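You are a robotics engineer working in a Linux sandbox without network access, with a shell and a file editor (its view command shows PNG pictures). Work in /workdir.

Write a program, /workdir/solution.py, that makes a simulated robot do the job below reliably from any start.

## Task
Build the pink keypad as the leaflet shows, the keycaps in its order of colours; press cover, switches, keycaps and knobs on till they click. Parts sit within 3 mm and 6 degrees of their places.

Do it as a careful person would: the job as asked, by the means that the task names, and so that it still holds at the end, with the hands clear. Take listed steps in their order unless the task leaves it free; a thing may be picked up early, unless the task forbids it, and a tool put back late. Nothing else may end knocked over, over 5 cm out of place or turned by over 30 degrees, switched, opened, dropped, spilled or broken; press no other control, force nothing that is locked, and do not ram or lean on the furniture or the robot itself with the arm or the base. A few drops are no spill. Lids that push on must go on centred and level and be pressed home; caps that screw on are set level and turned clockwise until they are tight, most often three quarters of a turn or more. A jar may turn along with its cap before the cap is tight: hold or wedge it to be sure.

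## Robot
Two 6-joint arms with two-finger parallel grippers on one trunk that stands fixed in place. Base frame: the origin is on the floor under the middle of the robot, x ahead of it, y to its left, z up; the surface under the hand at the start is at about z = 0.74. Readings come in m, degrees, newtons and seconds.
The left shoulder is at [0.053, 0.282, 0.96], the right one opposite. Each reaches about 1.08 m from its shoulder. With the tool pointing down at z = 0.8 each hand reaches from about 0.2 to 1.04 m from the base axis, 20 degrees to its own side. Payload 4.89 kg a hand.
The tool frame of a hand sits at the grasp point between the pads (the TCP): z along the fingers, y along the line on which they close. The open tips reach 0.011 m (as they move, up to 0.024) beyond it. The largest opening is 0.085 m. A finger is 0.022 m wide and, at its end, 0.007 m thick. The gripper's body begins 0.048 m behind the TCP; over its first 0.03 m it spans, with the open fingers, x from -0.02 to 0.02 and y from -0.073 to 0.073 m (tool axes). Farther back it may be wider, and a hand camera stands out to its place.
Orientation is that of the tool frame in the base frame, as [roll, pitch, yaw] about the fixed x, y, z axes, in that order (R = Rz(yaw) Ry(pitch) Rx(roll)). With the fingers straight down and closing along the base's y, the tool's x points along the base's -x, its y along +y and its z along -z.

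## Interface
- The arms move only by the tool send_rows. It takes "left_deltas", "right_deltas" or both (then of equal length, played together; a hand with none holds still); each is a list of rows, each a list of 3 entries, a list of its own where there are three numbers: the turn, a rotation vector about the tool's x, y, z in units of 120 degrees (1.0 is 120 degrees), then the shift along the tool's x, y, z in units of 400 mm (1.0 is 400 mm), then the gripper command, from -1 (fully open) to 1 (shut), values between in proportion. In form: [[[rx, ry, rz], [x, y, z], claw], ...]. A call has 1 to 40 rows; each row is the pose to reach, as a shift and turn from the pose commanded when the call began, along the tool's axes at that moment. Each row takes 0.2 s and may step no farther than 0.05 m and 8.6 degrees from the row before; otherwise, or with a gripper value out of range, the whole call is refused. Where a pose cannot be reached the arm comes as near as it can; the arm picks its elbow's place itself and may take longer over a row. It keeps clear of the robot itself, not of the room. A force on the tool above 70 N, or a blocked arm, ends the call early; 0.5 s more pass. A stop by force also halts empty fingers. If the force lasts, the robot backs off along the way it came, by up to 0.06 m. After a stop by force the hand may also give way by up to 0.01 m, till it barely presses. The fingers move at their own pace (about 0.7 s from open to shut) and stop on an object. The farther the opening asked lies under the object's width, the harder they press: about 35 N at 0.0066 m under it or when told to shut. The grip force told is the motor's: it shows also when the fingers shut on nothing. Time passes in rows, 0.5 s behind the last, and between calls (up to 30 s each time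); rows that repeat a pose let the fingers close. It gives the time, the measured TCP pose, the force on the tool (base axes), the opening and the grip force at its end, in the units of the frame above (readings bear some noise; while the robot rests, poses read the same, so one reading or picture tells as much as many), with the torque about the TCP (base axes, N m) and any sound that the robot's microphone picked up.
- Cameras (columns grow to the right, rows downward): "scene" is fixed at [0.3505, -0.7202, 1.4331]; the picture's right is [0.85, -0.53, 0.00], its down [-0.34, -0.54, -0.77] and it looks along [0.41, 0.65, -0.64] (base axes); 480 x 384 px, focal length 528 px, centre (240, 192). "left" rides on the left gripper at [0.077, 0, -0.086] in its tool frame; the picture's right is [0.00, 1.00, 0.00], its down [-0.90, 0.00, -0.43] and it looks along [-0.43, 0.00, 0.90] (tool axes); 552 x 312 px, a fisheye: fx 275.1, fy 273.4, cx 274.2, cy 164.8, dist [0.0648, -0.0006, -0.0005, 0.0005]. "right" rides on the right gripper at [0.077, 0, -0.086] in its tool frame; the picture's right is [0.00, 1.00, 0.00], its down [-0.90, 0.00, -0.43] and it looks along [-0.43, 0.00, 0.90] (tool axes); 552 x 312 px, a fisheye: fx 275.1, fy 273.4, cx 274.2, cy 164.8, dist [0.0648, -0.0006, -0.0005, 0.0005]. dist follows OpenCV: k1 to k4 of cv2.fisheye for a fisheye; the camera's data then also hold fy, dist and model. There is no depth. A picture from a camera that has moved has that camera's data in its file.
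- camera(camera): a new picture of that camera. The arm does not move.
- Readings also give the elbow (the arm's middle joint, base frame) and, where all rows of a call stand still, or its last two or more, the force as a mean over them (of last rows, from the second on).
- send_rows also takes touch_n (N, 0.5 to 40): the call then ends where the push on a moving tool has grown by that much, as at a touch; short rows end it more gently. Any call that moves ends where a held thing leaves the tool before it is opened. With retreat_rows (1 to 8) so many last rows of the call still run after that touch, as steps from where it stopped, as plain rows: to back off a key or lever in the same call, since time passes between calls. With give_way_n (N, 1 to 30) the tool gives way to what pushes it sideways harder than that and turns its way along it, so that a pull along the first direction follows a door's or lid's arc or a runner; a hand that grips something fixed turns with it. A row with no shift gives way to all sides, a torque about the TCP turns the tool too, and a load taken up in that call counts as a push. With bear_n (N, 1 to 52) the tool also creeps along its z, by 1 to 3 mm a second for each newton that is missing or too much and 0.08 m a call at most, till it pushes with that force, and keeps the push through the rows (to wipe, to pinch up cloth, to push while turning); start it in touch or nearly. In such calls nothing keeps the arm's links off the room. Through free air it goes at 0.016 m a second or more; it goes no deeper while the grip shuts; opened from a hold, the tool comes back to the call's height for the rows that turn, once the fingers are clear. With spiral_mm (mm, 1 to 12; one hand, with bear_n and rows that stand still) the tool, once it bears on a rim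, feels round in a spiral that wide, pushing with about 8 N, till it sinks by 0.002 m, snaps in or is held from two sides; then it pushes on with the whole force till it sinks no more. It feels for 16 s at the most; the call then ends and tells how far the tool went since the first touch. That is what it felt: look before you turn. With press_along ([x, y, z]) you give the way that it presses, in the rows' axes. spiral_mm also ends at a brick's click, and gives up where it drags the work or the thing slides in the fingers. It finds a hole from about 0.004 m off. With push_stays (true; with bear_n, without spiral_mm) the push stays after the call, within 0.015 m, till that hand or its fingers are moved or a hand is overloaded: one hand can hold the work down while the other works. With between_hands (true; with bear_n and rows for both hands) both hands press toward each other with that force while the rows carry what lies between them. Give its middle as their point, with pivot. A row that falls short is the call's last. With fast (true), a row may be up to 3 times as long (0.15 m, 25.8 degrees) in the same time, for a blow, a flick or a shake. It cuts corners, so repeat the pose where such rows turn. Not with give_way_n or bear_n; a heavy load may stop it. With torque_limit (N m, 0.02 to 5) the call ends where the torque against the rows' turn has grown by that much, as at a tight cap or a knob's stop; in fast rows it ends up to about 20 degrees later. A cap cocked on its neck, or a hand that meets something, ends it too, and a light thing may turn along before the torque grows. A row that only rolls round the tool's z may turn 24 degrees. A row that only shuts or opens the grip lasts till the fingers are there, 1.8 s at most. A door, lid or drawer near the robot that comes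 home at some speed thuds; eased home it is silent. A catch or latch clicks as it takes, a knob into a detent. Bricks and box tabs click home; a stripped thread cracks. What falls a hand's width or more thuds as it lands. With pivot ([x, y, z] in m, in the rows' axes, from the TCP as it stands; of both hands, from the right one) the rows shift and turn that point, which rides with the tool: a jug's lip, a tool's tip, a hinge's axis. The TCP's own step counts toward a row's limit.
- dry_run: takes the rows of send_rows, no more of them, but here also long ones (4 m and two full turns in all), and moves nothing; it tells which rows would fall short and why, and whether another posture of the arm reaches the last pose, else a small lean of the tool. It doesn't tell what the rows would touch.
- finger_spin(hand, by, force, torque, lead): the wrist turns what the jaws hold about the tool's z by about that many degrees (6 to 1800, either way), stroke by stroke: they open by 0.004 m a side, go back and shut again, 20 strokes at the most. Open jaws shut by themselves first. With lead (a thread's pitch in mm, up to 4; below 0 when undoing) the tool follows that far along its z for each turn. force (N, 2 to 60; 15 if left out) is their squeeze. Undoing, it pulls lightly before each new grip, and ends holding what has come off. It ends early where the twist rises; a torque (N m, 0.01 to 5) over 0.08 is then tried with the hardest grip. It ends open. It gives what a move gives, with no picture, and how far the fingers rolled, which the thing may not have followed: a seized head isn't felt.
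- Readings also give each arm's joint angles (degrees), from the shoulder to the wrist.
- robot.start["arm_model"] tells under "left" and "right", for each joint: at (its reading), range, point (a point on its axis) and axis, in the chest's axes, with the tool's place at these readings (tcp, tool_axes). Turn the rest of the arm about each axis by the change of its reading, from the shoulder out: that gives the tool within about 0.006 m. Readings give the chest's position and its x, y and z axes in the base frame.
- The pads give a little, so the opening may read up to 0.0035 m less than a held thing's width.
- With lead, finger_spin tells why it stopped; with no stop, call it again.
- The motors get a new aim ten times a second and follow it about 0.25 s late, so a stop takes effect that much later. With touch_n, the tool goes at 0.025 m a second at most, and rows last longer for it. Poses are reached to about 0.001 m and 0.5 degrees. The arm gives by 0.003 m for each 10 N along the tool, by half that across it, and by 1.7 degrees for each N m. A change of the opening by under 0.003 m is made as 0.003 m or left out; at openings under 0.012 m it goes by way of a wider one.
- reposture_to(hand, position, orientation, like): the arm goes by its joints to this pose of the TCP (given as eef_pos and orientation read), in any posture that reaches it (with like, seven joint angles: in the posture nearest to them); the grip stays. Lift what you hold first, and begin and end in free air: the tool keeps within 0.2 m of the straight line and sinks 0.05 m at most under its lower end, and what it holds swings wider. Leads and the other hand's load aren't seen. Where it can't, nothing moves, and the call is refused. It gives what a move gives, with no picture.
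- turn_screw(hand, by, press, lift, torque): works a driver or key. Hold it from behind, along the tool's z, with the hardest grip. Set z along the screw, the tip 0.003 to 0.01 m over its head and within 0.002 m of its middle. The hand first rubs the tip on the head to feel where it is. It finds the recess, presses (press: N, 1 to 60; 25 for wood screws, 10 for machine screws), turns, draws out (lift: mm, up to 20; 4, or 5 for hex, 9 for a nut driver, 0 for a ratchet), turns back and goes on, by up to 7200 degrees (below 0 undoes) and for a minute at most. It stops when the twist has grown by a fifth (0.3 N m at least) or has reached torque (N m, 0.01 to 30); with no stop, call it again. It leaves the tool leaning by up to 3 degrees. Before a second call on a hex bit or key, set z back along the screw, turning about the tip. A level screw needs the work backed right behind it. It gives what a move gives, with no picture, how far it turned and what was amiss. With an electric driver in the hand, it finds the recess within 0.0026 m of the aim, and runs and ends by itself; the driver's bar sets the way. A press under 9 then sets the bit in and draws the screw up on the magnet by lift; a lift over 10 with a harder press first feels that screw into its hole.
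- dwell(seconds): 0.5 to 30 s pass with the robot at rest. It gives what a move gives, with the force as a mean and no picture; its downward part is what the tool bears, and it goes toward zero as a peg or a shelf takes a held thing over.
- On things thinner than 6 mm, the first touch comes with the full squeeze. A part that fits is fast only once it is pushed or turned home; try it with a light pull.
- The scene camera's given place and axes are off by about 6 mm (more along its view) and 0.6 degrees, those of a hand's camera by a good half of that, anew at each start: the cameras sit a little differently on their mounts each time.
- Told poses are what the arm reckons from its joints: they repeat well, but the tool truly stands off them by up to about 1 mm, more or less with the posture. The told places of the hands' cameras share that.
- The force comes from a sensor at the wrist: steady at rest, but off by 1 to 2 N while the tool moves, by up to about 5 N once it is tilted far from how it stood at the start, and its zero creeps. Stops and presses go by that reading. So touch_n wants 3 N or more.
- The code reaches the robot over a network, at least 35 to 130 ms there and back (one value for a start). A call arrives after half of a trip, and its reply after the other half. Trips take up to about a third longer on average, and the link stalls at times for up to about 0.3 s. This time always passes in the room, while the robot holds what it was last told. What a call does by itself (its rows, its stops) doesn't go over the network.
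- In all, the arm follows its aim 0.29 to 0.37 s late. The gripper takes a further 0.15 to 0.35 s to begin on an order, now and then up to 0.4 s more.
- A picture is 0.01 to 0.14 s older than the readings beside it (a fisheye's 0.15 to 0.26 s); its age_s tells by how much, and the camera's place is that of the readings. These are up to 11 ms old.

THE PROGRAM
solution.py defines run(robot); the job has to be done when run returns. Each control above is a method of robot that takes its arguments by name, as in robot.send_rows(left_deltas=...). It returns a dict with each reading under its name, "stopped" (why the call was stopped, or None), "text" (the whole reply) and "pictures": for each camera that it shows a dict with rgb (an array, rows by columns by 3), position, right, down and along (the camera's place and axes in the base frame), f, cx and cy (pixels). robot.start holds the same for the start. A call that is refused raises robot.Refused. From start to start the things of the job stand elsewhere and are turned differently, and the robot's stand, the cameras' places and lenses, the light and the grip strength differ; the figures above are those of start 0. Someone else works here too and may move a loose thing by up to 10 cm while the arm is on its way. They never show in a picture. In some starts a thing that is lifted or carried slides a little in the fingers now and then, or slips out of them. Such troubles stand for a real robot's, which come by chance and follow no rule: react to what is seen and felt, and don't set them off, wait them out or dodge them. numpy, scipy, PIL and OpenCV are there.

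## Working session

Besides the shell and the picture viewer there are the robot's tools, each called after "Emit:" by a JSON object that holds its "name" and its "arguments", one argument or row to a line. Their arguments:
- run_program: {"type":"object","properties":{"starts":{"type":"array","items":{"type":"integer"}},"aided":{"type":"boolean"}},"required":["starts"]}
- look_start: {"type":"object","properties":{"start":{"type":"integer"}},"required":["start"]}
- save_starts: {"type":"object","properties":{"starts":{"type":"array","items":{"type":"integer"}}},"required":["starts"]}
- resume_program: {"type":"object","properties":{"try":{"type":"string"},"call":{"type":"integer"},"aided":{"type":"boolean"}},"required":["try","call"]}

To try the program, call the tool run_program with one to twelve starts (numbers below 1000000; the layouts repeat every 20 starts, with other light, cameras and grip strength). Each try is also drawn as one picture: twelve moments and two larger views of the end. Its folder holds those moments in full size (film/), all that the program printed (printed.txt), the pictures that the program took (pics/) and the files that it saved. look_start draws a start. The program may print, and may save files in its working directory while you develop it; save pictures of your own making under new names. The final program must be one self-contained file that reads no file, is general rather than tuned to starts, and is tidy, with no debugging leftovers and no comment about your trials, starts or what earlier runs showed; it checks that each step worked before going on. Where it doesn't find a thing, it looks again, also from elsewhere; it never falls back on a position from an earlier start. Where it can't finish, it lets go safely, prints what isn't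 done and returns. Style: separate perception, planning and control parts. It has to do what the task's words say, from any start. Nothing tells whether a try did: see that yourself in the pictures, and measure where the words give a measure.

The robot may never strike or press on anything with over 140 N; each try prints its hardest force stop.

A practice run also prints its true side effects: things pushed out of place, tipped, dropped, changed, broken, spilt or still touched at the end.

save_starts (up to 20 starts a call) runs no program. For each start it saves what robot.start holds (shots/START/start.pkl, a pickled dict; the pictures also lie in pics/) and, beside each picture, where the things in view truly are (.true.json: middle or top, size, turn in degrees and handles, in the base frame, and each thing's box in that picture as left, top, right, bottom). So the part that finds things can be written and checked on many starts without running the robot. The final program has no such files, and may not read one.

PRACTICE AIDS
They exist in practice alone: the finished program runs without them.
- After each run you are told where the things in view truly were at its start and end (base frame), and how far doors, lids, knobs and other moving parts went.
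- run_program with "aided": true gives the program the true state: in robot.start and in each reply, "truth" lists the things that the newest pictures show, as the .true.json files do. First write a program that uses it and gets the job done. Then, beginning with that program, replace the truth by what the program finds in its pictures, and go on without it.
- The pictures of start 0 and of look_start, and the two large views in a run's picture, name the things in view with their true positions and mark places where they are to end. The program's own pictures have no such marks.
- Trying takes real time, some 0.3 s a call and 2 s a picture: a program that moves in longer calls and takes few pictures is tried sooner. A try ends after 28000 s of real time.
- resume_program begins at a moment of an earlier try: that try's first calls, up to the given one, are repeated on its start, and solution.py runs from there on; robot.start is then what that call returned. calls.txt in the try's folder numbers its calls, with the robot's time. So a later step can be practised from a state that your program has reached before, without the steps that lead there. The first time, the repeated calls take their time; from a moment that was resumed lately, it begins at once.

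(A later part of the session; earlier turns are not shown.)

```bash
cd /workdir; cat src/30_view.py src/40_fit.py src/50_find.py
```

```text
# ---------------------------------------------------------------------------------------------
# Perception: pictures
# ---------------------------------------------------------------------------------------------

CAMERA_DRAWN = shift(76.8, 0, -85.8) @ turn(y=-25.46) @ turn(z=90)

HUES = ((-25, RED), (35, PURPLE), (85, BLUE), (150, TEAL), (200, GREEN), (257, YELLOW), (297, OTHER))
GREY_FROM_TABLE = np.array([0.22, 0.12])


def fingertip(opening):
    """How far the fingertips reach beyond the TCP at this opening."""
    return np.sqrt(57 ** 2 - (opening / 2 - 6) ** 2) - 32.8


def finger_blocks(opening):
    """Corners of the blocks that make up the fingers, in the tool frame."""
    inner, tip = opening / 2, fingertip(opening) - 2.4
    blocks = [box_corners((-11, 11), (inner, inner + 7), (tip - 40, tip)),
              box_corners((-7, 7), (inner + 6, inner + 13), (tip - 45, tip - 8)),
              np.vstack([box_corners((-18, 18), (inner, inner + 17), (tip - 38,)),
                         box_corners((-15, 15), (inner + 37,), (tip - 50,)),
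                         box_corners((-18, 18), (inner, inner + 45), (tip - 75,))])]
    return blocks + [block * [1, -1, 1] for block in blocks]


@dataclass
class Mount:
    """Where a hand's camera sits on its tool, and how many pixels off that may be."""
    camera: np.ndarray = field(default_factory=CAMERA_DRAWN.copy)
    doubt: int = 16


class View:
    """A fisheye picture with the tool's pose, the opening and the corners of what the hand holds."""

    def __init__(self, picture, tool, opening, mount, load=None):
        self.rgb, self.tool, self.opening, self.mount, self.load = picture['rgb'], tool, opening, mount, load
        self.focal = np.array([picture['f'], picture['fy']])
        self.middle = np.array([picture['cx'], picture['cy']])
        self.lens = np.r_[np.asarray(picture['dist'])[::-1], 1]

    @property
    def camera(self):
        return self.tool @ self.mount.camera

    def project(self, points, camera=None):
        local = apply(inv(self.camera if camera is None else camera), points)
        radius = norm(local[..., :2], axis=-1) + 1e-9
        angle = np.arctan2(radius, local[..., 2])
        stretch = angle * np.polyval(self.lens, angle ** 2) / radius
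        return self.middle + self.focal * local[..., :2] * stretch[..., None]

    def mask(self, blocks):
        """The pixels that these convex blocks cover."""
        mask = np.zeros(self.rgb.shape[:2], np.uint8)
        for block in blocks:
            cv2.fillConvexPoly(mask, cv2.convexHull(self.project(block).round().astype(np.int32)), 1)
        return mask

    def clear(self, with_load=True):
        """The pixels that neither the fingers nor, if so asked, their load hide."""
        blocks = finger_blocks(self.opening) + ([self.load] if with_load and self.load is not None else [])
        hidden = self.mask([apply(self.tool, block) for block in blocks])
        return 1 - cv2.dilate(hidden, np.ones((2 * self.mount.doubt + 1,) * 2, np.uint8))

    @staticmethod
    def sample(image, pixels, method=cv2.INTER_NEAREST, border=cv2.BORDER_CONSTANT):
        grid = pixels.astype(np.float32).reshape(len(pixels), -1, 2)
        values = cv2.remap(image, grid, None, method, borderMode=border)
        return values.reshape(pixels.shape[:-1] + image.shape[2:])

    @cached_property
    def smooth(self):
        return cv2.GaussianBlur(self.rgb.astype(np.float32), (0, 0), 0.6)

    @cached_property
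    def tones(self):
        """Red and blue against green, counted from grey, and the brightness against the table's."""
        level = np.log(cv2.GaussianBlur(self.smooth, (0, 0), 0.6) + 8)
        tones = level - level[..., 1:2] * np.float32([1, 0, 1])
        tones = tones[..., [0, 2, 1]]
        some = tones[:200:4, ::4].reshape(-1, 3)
        greenish = some[(some[:, 0] + some[:, 1] < -0.25) & (some[:, 0] < -0.08)]
        table = np.median(greenish if len(greenish) else some, axis=0)
        return (tones - table - np.r_[GREY_FROM_TABLE, 0]).astype(np.float32)

    @cached_property
    def labels(self):
        red, blue, light = np.moveaxis(self.tones, -1, 0)
        hue = (np.degrees(np.arctan2(blue, red)) - HUES[0][0]) % 360 + HUES[0][0]
        labels = np.array([label for _, label in HUES], np.uint8)[np.digitize(hue, [h for h, _ in HUES]) - 1]
        grey = np.hypot(red, blue) < 0.14
        labels[grey] = np.where(light[grey] > -0.12, WHITE, DARK)
        labels[np.hypot(red + GREY_FROM_TABLE[0], blue + GREY_FROM_TABLE[1]) < 0.115] = TABLE
        return labels

    def chart(self, points, slant=58):
        """The labels at these points; unseen where hidden or more than slant degrees from below the camera."""
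        labels = self.sample(self.labels * self.clear(), self.project(points))
        sight = points - place(self.camera)
        return labels * (-sight[..., 2] > norm(sight, axis=-1) * np.cos(np.radians(slant)))


def grid(xs, ys, z):
    """Level points, indexed by x and then by y."""
    return np.stack(np.meshgrid(xs, ys, [z], indexing='ij'), -1)[:, :, 0].astype(float)


# ---------------------------------------------------------------------------------------------
# Perception: fitting edge models
# ---------------------------------------------------------------------------------------------

PROFILE_STEP = 0.25


@dataclass
class Fit:
    pose: np.ndarray
    quality: float = 0.0
    points: np.ndarray = field(default_factory=lambda: np.zeros((0, 3)))


def visible_edges(view, edges, frame, clear):
    """The samples that show as a clean edge: their points, pixels and normals in the picture."""
    points, outward = apply(frame, edges[:, :3]), edges[:, 3:6] @ frame[:3, :3].T
    wall, up = edges[:, 6], frame[:3, 2]
    pixels = view.project(points)
    along = view.project(points + 0.1 * np.cross(up, outward)) - pixels
    normals = along[:, ::-1] * [1, -1] / (norm(along, axis=1, keepdims=True) + 1e-9)
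    band = abs(((view.project(points + wall[:, None] * up) - pixels) * normals).sum(1))
    facing = ((place(view.camera) - points) * outward).sum(1) > 0
    clean = facing & (band > 2.5) | (wall <= 0) & (~facing | (band < 1.0))
    outline = wall == OUTLINE
    if outline.any():
        hull = cv2.convexHull(pixels[outline].astype(np.float32))
        clean[outline] = [cv2.pointPolygonTest(hull, tuple(pixel), True) < 0.1 for pixel in pixels[outline]]
    inside = ((pixels > 3) & (pixels < np.array(clear.shape[::-1]) - 4)).all(1)
    use = clean & inside & (view.sample(clear, pixels) > 0)
    return edges[use, :3], pixels[use], normals[use]


def edge_profiles(view, pixels, normals, reach):
    """The contrast across each sample, from -reach to reach pixels along its normal."""
    offsets = np.arange(-reach - 0.5, reach + 0.51, PROFILE_STEP)
    lines = pixels[:, None] + offsets[:, None] * normals[:, None]
    aside = normals[:, None, ::-1] * [1, -1]
    colour = sum(view.sample(view.smooth, lines + k * aside, cv2.INTER_CUBIC, cv2.BORDER_REPLICATE)
                 for k in (-1, 0, 1)) / 3
    return norm(colour[:, 4:] - colour[:, :-4], axis=2), colour[:, 2:-2].mean(2)


def measure_edges(views, clears, edges, frame, reach):
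    """For all views together: the points, their contrast and brightness profiles, and how far
    each point shifts along its normal for each of the pose's six steps."""
    found = []
    for view, clear in zip(views, clears):
        points, pixels, normals = visible_edges(view, edges, frame, clear)
        if len(points):
            slopes = [((view.project(apply(frame @ twist(step), points)) - pixels) * normals).sum(1) / 0.1
                      for step in 0.1 * np.eye(6)]
            found.append((points, *edge_profiles(view, pixels, normals, reach), np.transpose(slopes)))
    return [np.concatenate(column) for column in zip(*found)]


def best_step(contrast, brightness, slopes, spread):
    """The step within the spread that lays the most samples on edges, by a narrowing random search."""
    relative = contrast / (brightness + 40)
    evidence = (relative / (relative + 0.08)).astype(np.float32)
    first = np.arange(len(evidence)) * evidence.shape[1]
    random = np.random.default_rng(0)
    steps = random.uniform(-1, 1, (3000, 6)) * spread
    for blur, scatter in ((6, 0.25), (4, 0.12), (3, 0.06), (2, 0.03), (1, 0.0)):
        table = cv2.GaussianBlur(evidence, (0, 1), blur, sigmaY=0.1).ravel()
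        index = steps @ slopes.T / PROFILE_STEP + evidence.shape[1] / 2
        scores = table[first + index.clip(0, evidence.shape[1] - 1).astype(int)].sum(1)
        best = steps[np.argsort(-scores)[:40]]
        children = best.repeat(25, 0) + random.normal(size=(1000, 6)) * spread * scatter
        steps = np.vstack([best, children.clip(-spread, spread)])
    return steps[0]


def fit_edges(views, edges, guess, spread, doubt, hiding=(), held=False):
    """Fit a model to the views. Its pose is sought within spread of the guess and then polished,
    with doubt as the guess's standard error; both are three shifts and three turns in the part's
    frame. Blocks in hiding stand in front of the model."""
    spread, doubt = np.array(spread, float), np.array(doubt, float)
    clears = [view.clear(not held) * (1 - view.mask(hiding)) for view in views]
    step = np.zeros(6)
    for share in (1.0, 0.3):
        probe = measure_edges(views, clears, edges, guess @ twist(step), 1)
        if not probe:
            return Fit(guess)
        reach = int(min(50, (abs(probe[3]) @ spread).max() * share + 3))
        step += best_step(*measure_edges(views, clears, edges, guess @ twist(step), reach)[1:], spread * share)
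    for reach in (2.0, 1.5, 1.5):
        found = measure_edges(views, clears, edges, guess @ twist(step), reach)
        if not found or len(found[0]) < 12:
            return Fit(guess)
        points, contrast, brightness, slopes = found
        rows, peak = np.arange(len(points)), contrast[:, 1:-1].argmax(1) + 1
        before, top, after = (contrast[rows, peak + k] for k in (-1, 0, 1))
        offsets = (peak + (0.5 * (before - after) / (before - 2 * top + after - 1e-6)).clip(-1, 1)) * PROFILE_STEP - reach
        strong = (top >= np.maximum(before, after)) & (top > 0.035 * (brightness[rows, peak] + 40))
        change = np.zeros(6)
        for _ in range(5):
            weights = strong / (0.35 ** 2 + (offsets - slopes @ change) ** 2)
            change = np.linalg.solve(slopes.T * weights @ slopes + np.diag(doubt ** -2.0),
                                     slopes.T * weights @ offsets - step / doubt ** 2)
        step += change
    matched = strong & (abs(offsets - slopes @ change) < 0.8)
    return Fit(guess @ twist(step), matched.mean(), points[matched])


# ---------------------------------------------------------------------------------------------
# Perception: finding things
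# ---------------------------------------------------------------------------------------------

WORK_AREA = ((240, 1120), (-560, 480))
WEAKEST_SIGHTING = 0.2


@cache
def kernel_of(region, reach, cell, yaw):
    steps = np.arange(-int(reach / cell), int(reach / cell) + 1) * cell
    local = apply(turn(z=-yaw), grid(steps, steps, 0))
    kernel = region(local[..., 0], local[..., 1]).astype(np.float32)
    return kernel / kernel.sum()


def sightings(view, part, table):
    """Where the view seems to show the part lying on the table: (score, pose), best first."""
    cell = 4.0 if part.long else 2.0 if part.period == 180 else 1.5
    points = grid(*(np.arange(low, high, 10) for low, high in WORK_AREA), table + part.face)
    shown = points[view.chart(points) != UNSEEN]
    if not len(shown):
        return []
    xs, ys = (np.arange(low - 10, high + 10, cell) for low, high in zip(shown.min(0)[:2], shown.max(0)))
    points = grid(xs, ys, table + part.face)
    labels = view.chart(points)
    masks = [np.isin(labels, sign[0]).astype(np.float32) for sign in part.signs]
    reach = max(19, np.hypot(part.size[0] + 8, part.size[1] + 8))
    best, best_yaw = np.zeros(labels.shape, np.float32), np.zeros(labels.shape)
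    for yaw in np.arange(0, 180, 5 if part.long else 12) if part.period == 180 else (0,):
        score = np.ones_like(best)
        for mask, (_, region, against, towards) in zip(masks, part.signs):
            share = cv2.filter2D(mask, -1, kernel_of(region, reach, cell, yaw), borderType=cv2.BORDER_CONSTANT)
            score *= ((share - against) / (towards - against)).clip(0, 1)
            if score.max() < WEAKEST_SIGHTING:
                break
        score = cv2.GaussianBlur(score, (0, 0), 0.6)
        best_yaw[score > best] = yaw
        best = np.maximum(best, score)
    sight = points - place(view.camera)
    best *= (-sight[..., 2] / norm(sight, axis=-1)) ** 0.2
    found = []
    while best.max() > WEAKEST_SIGHTING and len(found) < 12:
        i, j = np.unravel_index(best.argmax(), best.shape)
        found.append((float(best[i, j]), flat(xs[i], ys[j], table, best_yaw[i, j])))
        cv2.circle(best, (int(j), int(i)), int((part.size[0] + 6) / cell), 0, -1)
    return found


def distinct(found, distance):
    """Of these (score, pose), those with no better one within the distance, best first."""
    kept = []
    for score, where in sorted(found, key=lambda pair: -pair[0]):
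        if all(apart(where, other) > distance for _, other in kept):
            kept.append((score, where))
    return kept


def candidates(views, part, table):
    """The sightings of all views, merged: (score, pose), best first."""
    return distinct([pair for view in views for pair in sightings(view, part, table)], part.size[0] + 6)


def fit_lying(views, part, guess, slack=4.0):
    """Fit a part that lies flat near the guess; one whose signs show no turn is tried at several."""
    swing = {0: 0, 90: 12, 180: 4 if part.long else 10}[part.period]
    fits = [fit_edges(views, part.edges, guess @ turn(z=yaw), (slack, slack, 0, 0, 0, swing),
                      (9, 9, 0.5, 0.2, 0.2, 20 if swing else 0.01))
            for yaw in ((0, 22.5, 45, 67.5) if part.period == 90 else (0,))]
    return max(fits, key=lambda fit: fit.quality)


def fit_resting(views, part, guess):
    """Fit a long part that may lie flat or rest on other things."""
    views = sorted(views, key=lambda view: apart(view.camera, guess))[:4]
    fits = []
    for height, pitch, roll in itertools.product((2, 17), (0, 5, -5, 12, -12), (0, 10, -10, 22, -22)):
        rise = np.sin(np.radians([abs(pitch), abs(roll)])) @ part.size[:2]
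        fits.append(fit_edges(views, part.edges, guess @ shift(z=height + rise) @ turn(roll, pitch),
                              (8, 8, 8, 7, 4, 4), (20, 20, 20, 20, 20, 20)))
        if fits[-1].quality > 0.9 - 0.003 * len(fits):
            break
    return max(fits, key=lambda fit: fit.quality)


def mark_contrast(views, frame, mark):
    """How much brighter the mark's points are than their like after a half turn of the frame."""
    means = []
    for points in (apply(frame, mark), apply(frame @ turn(z=180), mark)):
        pixels = [view.project(points) for view in views]
        seen = np.concatenate([view.sample(view.tones, where)[view.sample(view.clear(), where) > 0, 2]
                               for view, where in zip(views, pixels)])
        means.append(seen.mean() if len(seen) else 0.0)
    return means[0] - means[1]


def first_estimate(views, part, guess):
    """The pose of a part that the survey's views show near the guess."""
    if not part.long:
        fit = fit_lying(views, part, guess, 6)
        return fit.pose if fit.quality > 0.3 else guess
    fit = fit_resting(views, part, guess)
    turned = part is BOARD and mark_contrast(views, fit.pose, SOCKET) < 0
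    return refit(views, part, fit.pose @ turn(z=180 * turned)).pose


def refit(views, part, guess):
    """Fit a part whose pose is known to a few millimetres; only a long one may have left the level."""
    if part.long:
        return fit_edges(views, part.edges, guess, (4, 4, 3, 3, 1.5, 2), (9, 9, 3, 3, 3, 9))
    swing = 4 if part.period else 0
    return fit_edges(views, part.edges, guess, (3, 3, 0, 0, 0, swing), (9, 9, 0.2, 0.2, 0.2, 5 * swing + 0.01))


def close_estimate(view, part, guess, table):
    """The pose of the part in a view from close above the guess, or None."""
    if part.long:
        fit = refit([view], part, guess)
        return fit.pose if fit.quality > 0.5 else None
    near = [where for _, where in sightings(view, part, table) if apart(where, guess) < 15]
    if not near:
        return None
    fit = fit_lying([view], part, near[0])
    rival = {KNOB: KEYCAPS['white'], KEYCAPS['white']: KNOB}.get(part)
    if fit.quality < 0.4 or rival and fit_lying([view], rival, near[0]).quality > fit.quality:
        return None
    return flat(*place(fit.pose), yaw_of(fit.pose))


def fit_laid(views, part, seat):
    """Fit a part that was laid into its seat. Also returns how far its worst corner is from there."""
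    fit = fit_edges(views, part.edges, seat, (5, 5, 4, 6, 3, 4), (9, 9, 3, 3, 3, 9))
    corners = part.corners * (1, 1, 0)
    return fit, norm(apply(fit.pose, corners) - apply(seat, corners), axis=1).max()


def shows(views, part, where):
    """Whether a round part shows at this pose, by its outline and its colour."""
    top = apply(where, grid(range(-4, 5, 2), range(-4, 5, 2), part.size[2]))
    coloured = max(np.isin(view.chart(top), part.signs[0][0]).mean() for view in views)
    fit = refit(views, part, where)
    return coloured > 0.5 and fit.quality > 0.3 and apart(fit.pose, where) < 2.5


def fit_held(view, part, held):
    """Fit the part in the fingers; the pose is in the tool's frame."""
    spread, doubt = (((3, 3, 3, 3, 3, 3), (3, 3, 3, 3, 3, 3)) if part.long
                     else ((3, 1, 0, 0, 0, 0), (3, 0.5, 0.1, 0.1, 0.1, 0.1)))
    fit = fit_edges([view], part.edges, view.tool @ held, spread, doubt, held=True)
    return replace(fit, pose=inv(view.tool) @ fit.pose)


def calibrate(views, part, guess):
    """Find the camera's place on the tool from views of one part, and return the part's pose.
    None if the views disagree."""
    mount, where = views[0].mount, guess

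    def misses(x, pairs):
        camera, frame = CAMERA_DRAWN @ twist(x[:6]), guess @ twist(x[6:])
        return [view.project(apply(frame, fit.points), view.tool @ camera) - pixels for view, fit, pixels in pairs]

    x = np.zeros(12)
    for slack in (11, 4, 2):
        fits = [fit_edges([view], part.edges, where, slack * np.array([1, 1, 0.7, 0, 0, 0.4]), (9, 9, 9, 1, 1, 9))
                for view in views]
        pairs = [(view, fit, view.project(apply(fit.pose, fit.points)))
                 for view, fit in zip(views, fits) if fit.quality > 0.4 and len(fit.points) > 40]
        if len(pairs) < 4:
            return None
        x = least_squares(lambda x: np.r_[np.vstack(misses(x, pairs)).ravel(), x[:6] / (4, 4, 4, 0.5, 0.5, 0.5)],
                          x, loss='cauchy', f_scale=slack / 3).x
        mount.camera, where = CAMERA_DRAWN @ twist(x[:6]), guess @ twist(x[6:])
    agreeing = sum(np.median(norm(miss, axis=1)) < 1.5 for miss in misses(x, pairs))
    if agreeing < 0.75 * len(views):
        mount.camera = CAMERA_DRAWN.copy()
        return None
    mount.doubt = 2
    return where
```

```bash
cd /workdir; cat src/52_fallen.py src/55_leaflet.py src/60_plan.py
```

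```text
# ---------------------------------------------------------------------------------------------
# Perception: small parts that have fallen and may lie any way up
# ---------------------------------------------------------------------------------------------

BEARINGS = circle(1, 0, count=16)[:, :2]
MARK_POINTS = np.vstack([(0, 0, 0), circle(1.2, 0, count=4)[:, :3], circle(6, 0, count=7)[:, :3]])
BLOB, BLOB_HALO = ring(0, 5), ring(14, 19)
# For each round of the search: the gap for the score, the share of the scatter, how many poses are kept.
FALLEN_SEARCH = ((0.3, 1, 300), (0.25, 0.6, 150), (0.2, 0.4, 100), (0.15, 0.25, 50), (0.12, 0.12, 30), (0.12, 0, 1))


class Clues:
    """What one view says about a small part's pose: by its outline, its colour and its mark,
    which is the switch's red stem or the dark hole in a foot."""

    def __init__(self, view, part):
        def share(labels):
            return cv2.GaussianBlur(np.isin(view.labels, labels).astype(np.float32), (0, 0), 1)

        self.view, self.part, self.red = view, part, share(RED)
        self.image = np.dstack([np.log(view.smooth + 25), share(part.labels) * view.clear()])

    def outline(self, frames):
        """Points on the outline of the part at each of these poses, their weights and the outline's middle."""
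        hull = apply_each(frames, self.part.hull)
        if self.part is KNOB:   # its lower half mirrors the table
            highest = np.take_along_axis(hull, hull[..., 2:].argmax(1)[:, None], 1)
            hull = np.where(hull[..., 2:] > hull[..., 2:].mean(1, keepdims=True) - 2, hull, highest)
        pixels = self.view.project(hull)
        corners = np.take_along_axis(pixels, (pixels @ BEARINGS.T).argmax(1)[..., None], 1)
        sides = np.roll(corners, -1, 1) - corners
        points = np.hstack([corners + share * sides for share in (0.17, 0.5, 0.83)])
        weights = np.tile(norm(sides, axis=2), 3)
        return points, weights / weights.sum(1, keepdims=True), corners.mean(1, keepdims=True)

    def mark(self, frames):
        """Above 0 where the mark shows as it should, below 0 where it is missing, 0 where it faces away."""
        height, facing, steepest = self.part.mark
        points = apply_each(frames, MARK_POINTS + (0, 0, height))
        sight = place(self.view.camera) - points[:, 0]
        shown = facing * (sight * frames[:, :3, 2]).sum(1) / norm(sight, axis=1) > steepest
        pixels = self.view.project(points)
        if self.part is SWITCH:
            return shown * (View.sample(self.red, pixels[:, 0], cv2.INTER_LINEAR) - 0.35)
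        light = View.sample(self.view.tones, pixels, cv2.INTER_LINEAR)[..., 2]
        return shown * (((np.median(light[:, 5:], axis=1) - light[:, :5].min(1)) / 0.3).clip(0, 1) - 0.35)

    def score(self, frames, gap):
        """How well each pose's outline parts the part's colour, gap inside it, from something else gap outside."""
        points, weights, middle = self.outline(frames)
        core, inside, outside = (View.sample(self.image, middle + scale * (points - middle), cv2.INTER_LINEAR)
                                 for scale in (0.5, 1 - gap, 1 + gap))
        contrast = norm((inside - outside)[..., :3], axis=2)
        edge = contrast / (contrast + 0.15) * (0.4 + 0.6 * inside[..., 3]) * (1 - 0.4 * outside[..., 3])
        score = (edge * weights).sum(1) * (0.3 + 0.7 * (core[..., 3] * weights).sum(1))
        return score * (1 + 0.4 * self.mark(frames)) if self.part.mark else score


def resting(part, states):
    """Poses for rows of: x and y of the part's middle, the height of its lowest point, yaw, tilt and spin."""
    rotations = Rotation.from_euler('ZXZ', states[:, 3:], degrees=True).as_matrix()
    frames = np.tile(np.eye(4), (len(states), 1, 1))
    frames[:, :3, :3] = rotations
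    frames[:, :2, 3] = states[:, :2] - rotations[:, :2] @ part.middle
    frames[:, 2, 3] = states[:, 2] - (rotations[:, 2] @ part.body.T).min(1)
    return frames


def fit_fallen(views, part, spots, loose=False, others=(), upright=True):
    """The best pose of a part that rests near one of these spots, in one of its usual ways or, if loose,
    anyhow. It is not sought at the points in others, and counts as upright only if its edges show just so."""
    rests = part.rests if upright else part.rests[1:]
    clues = [Clues(view, part) for view in views]

    def score(frames):
        free = (norm(apply_each(frames, [part.middle]) - np.reshape(others, (-1, 3)), axis=2) > 12.5).all(1)
        return free * np.mean([clue.score(frames, gap) for clue in clues], axis=0)

    random = np.random.default_rng(0)
    count = max(6000, 24 * len(spots))
    states = np.column_stack([spots[np.arange(count) % len(spots)], random.uniform(0, 360, count),
                              random.choice(rests, count), np.zeros(count)])
    scatter = np.array([3, 3, 3 * loose, 25, 20 * loose, 20 * loose])
    for gap, share, kept in FALLEN_SEARCH:
        scores = np.concatenate([score(batch) for batch in np.array_split(resting(part, states), count // 2000)])
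        best = states[np.argsort(-scores)[:kept]]
        children = best.repeat(10, 0) + random.normal(size=(10 * kept, 6)) * scatter * share
        children[::5, 4] = random.choice(rests, 2 * kept)
        children[1::5, 3] += 180
        states = np.vstack([best, children])
    where = resting(part, best)[0]
    if not loose and tilt_of(where) < 1 and fit_lying(views, part, where).quality < (0.75 if part is KNOB else 0.5):
        return fit_fallen(views, part, spots, loose, others, upright=False)
    return Fit(where, scores.max())


def label_share(views, points, labels):
    """For each point, about the share of the views that show one of the labels; 0 if one shows
    the bare table, NaN if none shows the point."""
    charts = np.array([view.chart(points) for view in views])
    shown = (charts != UNSEEN).sum(0)
    return np.where(shown, np.isin(charts, labels).sum(0) / (shown + 0.5) * (charts != TABLE).all(0), np.nan)


def strays(views, earlier, emptied, part, terrain):
    """Where a small part's colour shows that the earlier views don't show, or show only where one of
    the emptied (part, pose) lay; likeliest first. The part may lie on the table or on a flat thing."""
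    cell, found = 2, []
    for floor in (terrain.table, terrain.table + 11):
        points = grid(*(np.arange(low, high, cell) for low, high in WORK_AREA), floor + 6)
        old = cv2.dilate(np.nan_to_num(label_share(earlier, points, part.labels), nan=1), np.ones((3, 3)))
        for gone, where in emptied:
            old[(abs(apply(inv(where), points)[..., :2]) < np.add(gone.size[:2], 6)).all(-1)] = 0
        new = np.nan_to_num(label_share(views, points, part.labels) - 2 * old).clip(0)
        core, halo = (cv2.filter2D(new, -1, kernel_of(region, 20, cell, 0)) for region in (BLOB, BLOB_HALO))
        score = core - halo
        peaks = (score > 0.2) & (score == cv2.dilate(score, np.ones((13, 13))))
        found += [(value, shift(x, y, floor)) for value, (x, y, _) in zip(score[peaks], points[peaks])]
    return [where for _, where in distinct(found, part.size[0] + 6) if terrain.holds(where)]


# ---------------------------------------------------------------------------------------------
# Perception: the leaflet
# ---------------------------------------------------------------------------------------------

def colour_dots(view):
    """The small, strongly coloured spots on paper: their pixels and their colours."""
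    vivid = (norm(view.tones[..., :2], axis=2) > 0.3) & (view.clear() > 0)
    paper = cv2.blur((view.labels == WHITE).astype(np.float32), (41, 41)) > 0.2
    pixels, colours = [], []
    for colour in COLOURS[1:]:
        mask = (vivid & paper & (view.labels == LABEL_OF[colour])).astype(np.uint8)
        _, _, stats, middles = cv2.connectedComponentsWithStats(cv2.erode(mask, np.ones((2, 2), np.uint8)))
        dots = middles[1:][(stats[1:, 4] >= 5) & (stats[1:, 2:4].max(1) < 25)] - 0.5
        pixels += list(dots)
        colours += [colour] * len(dots)
    return np.array(pixels), colours


def keycap_rows(view):
    """Every way to read a row of dots as six keycaps: the colours, the first one's pixel, the pitch."""
    pixels, colours = colour_dots(view)
    for first, last in itertools.permutations(pixels, 2):
        for before, gaps in ((0, 5), (0, 4), (1, 4)):
            pitch = (last - first) / gaps
            slots = first + (np.arange(6)[:, None] - before) * pitch
            distances = norm(slots[:, None] - pixels, axis=2)
            row = tuple(colours[d.argmin()] if d.min() < 0.3 * norm(pitch) else 'white' for d in distances)
            if 6 < norm(pitch) < 30 and len(set(row)) == 6:
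                yield row, slots[0], pitch


def read_order(views):
    """The keycaps' colours from the end with the black tab on; None if the views leave it in doubt."""
    votes = Counter()
    for view in views:
        light = (view.smooth.max(2) + 1) * view.clear()
        for row, first, pitch in keycap_rows(view):
            spots = grid(-0.93 + np.array([-1.3, -0.2, 0.2, 1.3]), np.linspace(0.8, 1.5, 8), 0)[..., :2]
            seen = view.sample(light, first + spots @ [pitch, pitch[::-1] * [-1, 1]])
            if seen.all():
                votes[row] += max(0, 0.7 - (seen[1:3].max(0) / seen[[0, 3]].min(0)).min())
    (row, best), (_, second) = (votes.most_common(2) + [(None, 0)] * 2)[:2]
    return row if best > 0.25 + 3 * second else None


class Terrain:
    """How much room there is on the table, and where the leaflets stand, which lean back from their feet."""
    CELL = 5
    SLOPE = 2.3

    def __init__(self, views, table):
        self.table = table
        xs, self.ys = (np.arange(low, high, self.CELL) for low, high in WORK_AREA)
        self.points = grid(xs, self.ys, table)
        bare = np.any([view.chart(self.points, slant=68) == TABLE for view in views], axis=0)
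        _, regions = cv2.connectedComponents(np.uint8(bare), connectivity=4)
        bare = regions == np.bincount(regions[bare]).argmax()
        block = np.ones((150 // self.CELL + 1, 70 // self.CELL + 1), np.uint8)
        standing = (cv2.morphologyEx(np.uint8(~bare), cv2.MORPH_OPEN, block) > 0) & (bare.cumsum(0) > 20)
        standing[-1] = True
        self.feet = xs[standing.argmax(0)]
        self.outline = cv2.convexHull(np.float32(self.points[bare][:, :2]))
        self.free = bare
        for view in views:
            self.note(view)

    def note(self, view):
        self.free &= view.chart(self.points, slant=42) <= TABLE

    @property
    def room(self):
        return self.CELL * cv2.distanceTransform(np.uint8(self.free), cv2.DIST_L2, 5)

    def foot(self, y, width):
        """The nearest x at which something tall stands within width of these y."""
        return np.interp(y, self.ys, minimum_filter1d(self.feet, 2 * width // self.CELL + 1))

    def holds(self, where):
        """Whether this pose lies over the table, in front of the leaflets."""
        x, y, _ = place(where)
        return cv2.pointPolygonTest(self.outline, (x, y), True) > 0 and x < self.foot(y, 20) + 10

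    def intrusion(self, points):
        """How far these points reach into the room that is left to the leaflets."""
        x, y, z = np.reshape(points, (-1, 3)).T
        depth = x + 12 - self.foot(y, 12) - (z - self.table) / self.SLOPE
        return max(0.0, (depth * (z < self.table + 300)).max())


def taken(views, points):
    """For each point, whether none of the views looks through it onto the bare table."""
    points = np.reshape(points, (1, -1, 3))
    return ~np.any([view.chart(points, slant=75) == TABLE for view in views], axis=0)[0]


# ---------------------------------------------------------------------------------------------
# Planning: the steps of the leaflet
# ---------------------------------------------------------------------------------------------

@dataclass(frozen=True, eq=False)
class Step:
    part: Part
    seat: np.ndarray            # its pose in the case's frame
    width: float                # across the grip
    tips: float                 # height of the fingertips over its foot
    entry: float                # how far over its seat it can catch on a rim
    force: float = 0.0          # the push that clicks it home; 0 if it is only laid in
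    shows: np.ndarray = None    # its edges that help to measure the keypad afterwards


CLICK_TRAVEL = 1.3


def steps_for(colours):
    return ([Step(BATTERY, shift(z=4.2), 18, 4.5, 5.0),
             Step(BOARD, shift(z=16.2), 12, 2.5, 4.0, shows=BOARD_EDGES),
             Step(COVER, shift(z=11.8), 52, 2.5, 3.0, 26, COVER_RIM)]
            + [Step(SWITCH, shift(x, 0, 18), 14.4, 5.6, 5.0, 13, SEATED_SWITCH) for x in KEY_PLACES]
            + [Step(KEYCAPS[colour], shift(x, 0, 30), 18, 2.5, 3.5, 15, KEYCAP_EDGES)
               for colour, x in zip(colours, KEY_PLACES)]
            + [Step(KNOB, shift(x, 0, 27), 20, 4.5, 9.5, 20, KNOB_EDGES) for x in KNOB_PLACES])


def keypad_after(done):
    """The keypad as a part, as it looks once these steps are done."""
    if len(done) < 2:
        return CASE
    edges = [CASE_SHELL, moved(done[:3][-1].shows, done[:3][-1].seat)]
    if len(done) > 2:
        tops = {x: moved(KEY_HOLE if x in KEY_PLACES else KNOB_HOLE, done[2].seat @ shift(x))
                for x in KEY_PLACES + KNOB_PLACES}
        tops.update({round(step.seat[0, 3]): moved(step.shows, step.seat) for step in done[3:]})
        edges = [edges[1], *tops.values()]
    return replace(CASE, edges=np.vstack(edges), signs=FILLED_CASE_SIGNS, face=20)


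def relief(done, points):
    """The keypad's height under these points of its frame, once these steps are done."""
    x, y = points[..., 0], abs(points[..., 1])
    rim = (abs(x) < 105) & (y < 27)
    inside = (abs(x) < 98) & (y < 20.5)
    heights = np.where(inside, (7.0, 14.7, 17.7, 22.8)[min(3, len(done))], rim * (22.8 if len(done) > 2 else 13.7))
    posts = [(at, 3, 36.2) for at in KNOB_PLACES if len(done) > 1]
    posts += [(step.seat[0, 3], step.part.size[0], step.seat[2, 3] + step.part.size[2]) for step in done[3:]]
    for at, half, top in posts:
        heights = np.maximum(heights, top * ((abs(x - at) < half + 1) & (y < half + 1)))
    return heights


def on_keypad(keypad, where):
    x, y, _ = place(inv(keypad) @ where)
    return abs(x) < 106 and abs(y) < 28


# ---------------------------------------------------------------------------------------------
# Planning: poses and ways of the right hand
# ---------------------------------------------------------------------------------------------

DOWN = turn(y=180)
SHOULDER = np.array([60, -420, 960])
WRIST = (0, 0, -242)
REACH = 912
TRUNK = 170                     # the hand stays ahead of this x
CLEARANCE = 52
STEEPEST = (-58, 34)            # how far the hand can lean at the table, camera up and camera down

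HAND = np.vstack([box_corners((-11, 11), (-28, 28), (24,)), box_corners((-20, 20), (-68, 0, 68), (-48,)),
                  box_corners((50, 105), (-35, 35), (-65, -110)), box_corners((-55, 0, 55), (-55, 0, 55), (-160,))])

SURVEY = ((500, -360, -10), (660, -360, -10), (780, -360, 0), (760, -120, 0), (640, -120, -10),
          (480, -120, -10), (480, 120, -10), (640, 120, -10), (720, 100, 5))
CALIBRATION = ((80, 0, 190), (80, -25, 210), (0, 22, 210), (0, 0, 210), (0, 0, 160), (0, -25, 190),
               (-80, -25, 210), (-80, 0, 190))
ALL_ROUND = ((0, -25, 190), (0, 10, 200), (110, 10, 200), (-110, 10, 200), (55, 10, 200), (-55, 10, 200),
             (110, -25, 190), (-110, -25, 190))


def hand_at(x, y, z, yaw=0.0, lean=0.0):
    """The fingers point down, or by lean degrees ahead; at yaw 0 the camera is on the robot's side."""
    return flat(x, y, z, yaw) @ turn(y=-lean) @ DOWN


def heading(tool):
    return yaw_of(tool @ DOWN)


def ahead(tool, forward, left=0.0):
    """The pose shifted on the level, away from its camera's side and across."""
    return shift(*apply(turn(z=heading(tool)), (forward, left, 0))) @ tool


def watching(point, yaw, lean, distance):
    """The pose whose camera has the point in the middle of its picture."""
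    tool = hand_at(0, 0, 0, yaw, lean)
    return shift(*(point - apply(tool @ CAMERA_DRAWN, (0, 0, distance)))) @ tool


def stations(point, sights, terrain):
    """The poses for these sights of the point that there is room for."""
    poses = [lifted(watching(point, *sight), terrain.table) for sight in sights]
    return [tool for tool in poses if strain(tool, terrain) == 0]


def wrist_turn(tool):
    """The heading of the arm, and the tool's against it."""
    x, y, _ = apply(tool, WRIST) - SHOULDER
    pan = np.degrees(np.arctan2(y, x) - np.arcsin(min(1, 133 / np.hypot(x, y))))
    return pan, wrap(heading(tool) - pan)


def strain(tool, terrain, load=None):
    """0 for a pose that the arm reaches and that keeps clear of the leaflets, else how far it is from that."""
    points = apply(tool, HAND if load is None else np.vstack([HAND, load]))
    return (max(0, norm(apply(tool, WRIST) - SHOULDER) - REACH) + max(0, abs(wrist_turn(tool)[1]) - 165)
            + max(0, TRUNK - points[:, 0].min()) + terrain.intrusion(points))


def lifted(tool, table, load=None):
    """The pose raised till the hand and its load pass over all that lies on the table."""
    points = HAND if load is None else np.vstack([HAND, load])
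    return shift(z=max(0, table + CLEARANCE - apply(tool, points)[:, 2].min())) @ tool


def line(start, goal, stride=45.0):
    """Poses from start to goal, turning the way round that the wrist allows."""
    yaws = [sum(wrist_turn(tool)) for tool in (start, goal)]
    first, last = (turn(z=-yaw) @ pose(rotation=tool[:3, :3]) for yaw, tool in zip(yaws, (start, goal)))
    swing, way = rotation_vector(inv(first) @ last), place(goal) - place(start)
    count = int(max(norm(way) / stride, (abs(yaws[1] - yaws[0]) + norm(swing)) / 8)) + 1
    return [shift(*place(start) + way * share) @ turn(z=np.interp(share, (0, 1), yaws)) @ first @ turn(*swing * share)
            for share in np.arange(1, count + 1) / count]


def route(start, goal, terrain, load=None):
    """Poses that lead up from start, round the leaflets and down to goal."""
    ends = [lifted(tool, terrain.table, load) for tool in (start, goal)]
    routes = []
    for back in range(0, 400, 50):
        limit = max(start[0, 3], goal[0, 3]) - back
        corners = [start, ends[0], *(shift(x=min(0, limit - end[0, 3])) @ end for end in ends), ends[1], goal]
        poses = [tool for a, b in zip(corners, corners[1:]) if not np.allclose(a, b, atol=1e-3) for tool in line(a, b)]
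        halves = [tool for a, b in zip([start] + poses, poses) for tool in line(a, b, 15)]
        routes.append((round(max((strain(tool, terrain, load) for tool in halves), default=0)), back, poses))
        if routes[-1][0] == 0:
            break
    return min(routes)[2] or [goal]


def lookout(tool, terrain, load=None):
    """Where to look from at what lies under this pose: as nearly from straight above as there is room for."""
    high = lifted(tool, terrain.table, load)
    high = shift(z=max(0, terrain.table + 150 - (high @ CAMERA_DRAWN)[2, 3])) @ high
    return min((ahead(high, forward) for forward in (45, 30, 15, 0, -15)),
               key=lambda option: round(strain(option, terrain, load)))


def overhead(keypad, terrain, load=None):
    """Poses from which the keypad shows from above: from one end, twice from the side, from the other end."""
    first, last = (lifted(keypad @ turn(z=yaw) @ hand_at(20, -15, 110), terrain.table, load) for yaw in (0, 180))
    side = flat(*place(keypad), wrap(yaw_of(keypad) + 90, 180))
    return [first, *(lookout(side @ hand_at(0, y, 90), terrain, load) for y in (-55, 55)), last]


def grips(step, where):
    """The ways to take a part: the tool's pose, and the lean that calls for setting it down and taking it anew."""
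    part, reach = step.part, fingertip(step.width)
    if part is BOARD:
        return [(where @ hand_at(x, 0, step.tips + reach, yaw), 0) for x in KNOB_PLACES for yaw in (-90, 90)]
    options = []
    for yaw in np.arange(0, 360, part.period or 15):
        options.append((where @ hand_at(0, 0, step.tips + reach, yaw), 0))
        for lean in () if part.long else (12, -12, 24, -24, 34, -34):
            tips = flat(0, 0, 2 + 11 * np.sin(np.radians(abs(lean))), yaw) @ hand_at(0.2 * lean, 0, 0, lean=lean)
            options.append((where @ tips @ shift(z=-reach), lean))
    return options


def finger_room(width):
    """Points in the tool's frame that have to be free for the open fingers."""
    aside = np.outer((-1, 1), width / 2 + np.arange(3, 17, 2)).ravel()
    return box_corners(np.arange(-12, 13, 3), aside, (fingertip(width) - 3,))


def best_grip(step, where, views, terrain, near):
    """The grip with room for the fingers and the least strain; of equals, the one turned most like near."""
    fingers = finger_room(step.width)
    camera = box_corners((70, 85, 100), (-25, 0, 25), (-70,))

    def cost(option):
        tool, lean = option
        look = lookout(tool, terrain)
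        crowded = 0.0 if step.part is BOARD else taken(views, apply(tool, fingers)).mean()
        if lean > 20:
            crowded += 0.2 * taken(views, apply(tool, camera)).mean()
        return (150 * crowded + 3 * max(strain(tool, terrain), strain(look, terrain)) - 0.05 * apart(look, tool)
                + (8 + 0.3 * abs(lean)) * bool(lean) + 0.01 * abs(wrap(heading(tool) - heading(near)))
                - 0.2 * tool[2, 3] * (step.part is BOARD))

    return min(grips(step, where), key=cost)


def in_fingers(step, seen):
    """The part's pose in the tool's frame once the pads have centred it and turned it square."""
    lean = np.degrees(np.arctan2(seen[0, 2], -seen[2, 2]))
    if step.part.long:
        square = DOWN @ turn(z=90 * round(yaw_of(DOWN @ seen) / 90))
        return shift(seen[0, 3], KNOB_PLACES[1] * round(seen[1, 3] / KNOB_PLACES[1]), seen[2, 3]) @ square
    return shift(seen[0, 3], 0, seen[2, 3]) @ turn(y=-lean) @ DOWN


def best_seating(step, keypad, held, terrain):
    """The part's pose in the case's frame; of two like ones, that which shows the camera more of the keypad."""
    load = apply(held, step.part.corners)

    def cost(seat):
        tool = keypad @ seat @ inv(held)
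        look = lookout(tool, terrain, load)
        return (3 * max(strain(tool, terrain, load), strain(look, terrain, load)) - 0.2 * apart(look, tool)
                + 0.05 * apart(tool @ CAMERA_DRAWN, keypad))

    return min((step.seat @ turn(z=yaw) for yaw in ((0,) if step.part.long else (0, 180))), key=cost)


def righting(held):
    """The lean that brings the held part nearest to upright, and the tilt that is then left."""
    tilts = {lean: tilt_of(hand_at(0, 0, 0, lean=lean) @ held) for lean in range(STEEPEST[0], STEEPEST[1] + 1, 2)}
    return min(tilts.items(), key=lambda item: item[1] + 0.1 * abs(item[0]))


def perched(part, where, table):
    """Whether the part lies on something other than the table."""
    return apply(where, part.body)[:, 2].min() > table + 4


def rescue_grips(part, where, views, terrain, keypad, done):
    """The grips on a fallen part, each the tool's pose and the part's width in it. The first ones have
    room for the fingers, take the part deep and squarely, and let the hand right it most."""
    body, middle, high = apply(where, part.body), apply(where, part.middle), perched(part, where, terrain.table)

    def width_at(yaw):
        return np.ptp(apply(turn(z=-yaw), body)[:, 1])

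    def judge(yaw, lean, aside):
        width = width_at(yaw)
        tool = hand_at(*middle, yaw, lean) @ shift(x=aside, z=4 - fingertip(width))
        fingers = np.vstack([apply(tool @ shift(z=back), finger_room(width)) for back in (3, -7, -17)])
        floor = np.maximum(terrain.table + relief(done, apply(inv(keypad), fingers)), body[:, 2].min())
        raised = max(0, (floor + 1 - fingers[:, 2]).max())
        tool = shift(z=raised) @ tool
        crowded = 0 if high else taken(views, apply(tool, finger_room(width))).mean()
        askew = width - width_at(yaw - wrap(yaw - narrowest, 90))
        last_lean, tilt_left = righting(inv(tool) @ where)
        return (150 * crowded + 3 * strain(tool, terrain) + 15 * max(0, raised - 5) + 4 * askew + 0.3 * tilt_left
                + 0.1 * abs(lean) + 0.3 * abs(aside + last_lean / 12)), tool, width

    narrowest = min(range(0, 180, 2), key=width_at)
    options = itertools.product(narrowest + np.arange(0, 360, 15), (0,) if high else (0, 20, -20, -34), (-5, 0, 5))
    return [option[1:] for option in sorted((judge(*option) for option in options), key=lambda option: option[0])]


def free_spot(part, terrain, near):
    """A place with room for the part, close to near but well within reach and away from the leaflets."""
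    x, y, _ = np.moveaxis(terrain.points, -1, 0)
    shortfall = ((max(80, part.size[0] + 40) - terrain.room).clip(0) + (x + 170 - terrain.foot(y, 100)).clip(0)
                 + (abs(np.hypot(x - SHOULDER[0], y - SHOULDER[1]) - 600) - 170).clip(0) + (400 - x).clip(0))
    cost = 20 * shortfall + np.hypot(x - near[0], y - near[1])
    return terrain.points[np.unravel_index(cost.argmin(), cost.shape)]


def laying(part, held, spot, terrain, near):
    """The tool's pose that leaves the held part on the spot, as nearly upright as the hand can lean.
    A steep lean goes across the arm, which keeps the wrist high."""
    lean, load = righting(held)[0], apply(held, part.body)
    points = np.vstack([load, box_corners((-11, 11), (0,), (fingertip(np.ptp(load[:, 1])),))])
    yaws = wrist_turn(hand_at(*spot))[0] + np.array([-90, 90]) if lean < -35 else heading(near) + np.arange(0, 360, 45)
    tools = [hand_at(0, 0, 0, yaw, lean) for yaw in yaws]
    tools = [shift(*spot - (*apply(tool @ held, part.middle)[:2], apply(tool, points)[:, 2].min())) @ tool
             for tool in tools]
    return min(tools, key=lambda tool: 3 * strain(tool, terrain, load) + 0.01 * abs(wrap(heading(tool) - heading(near))))
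```

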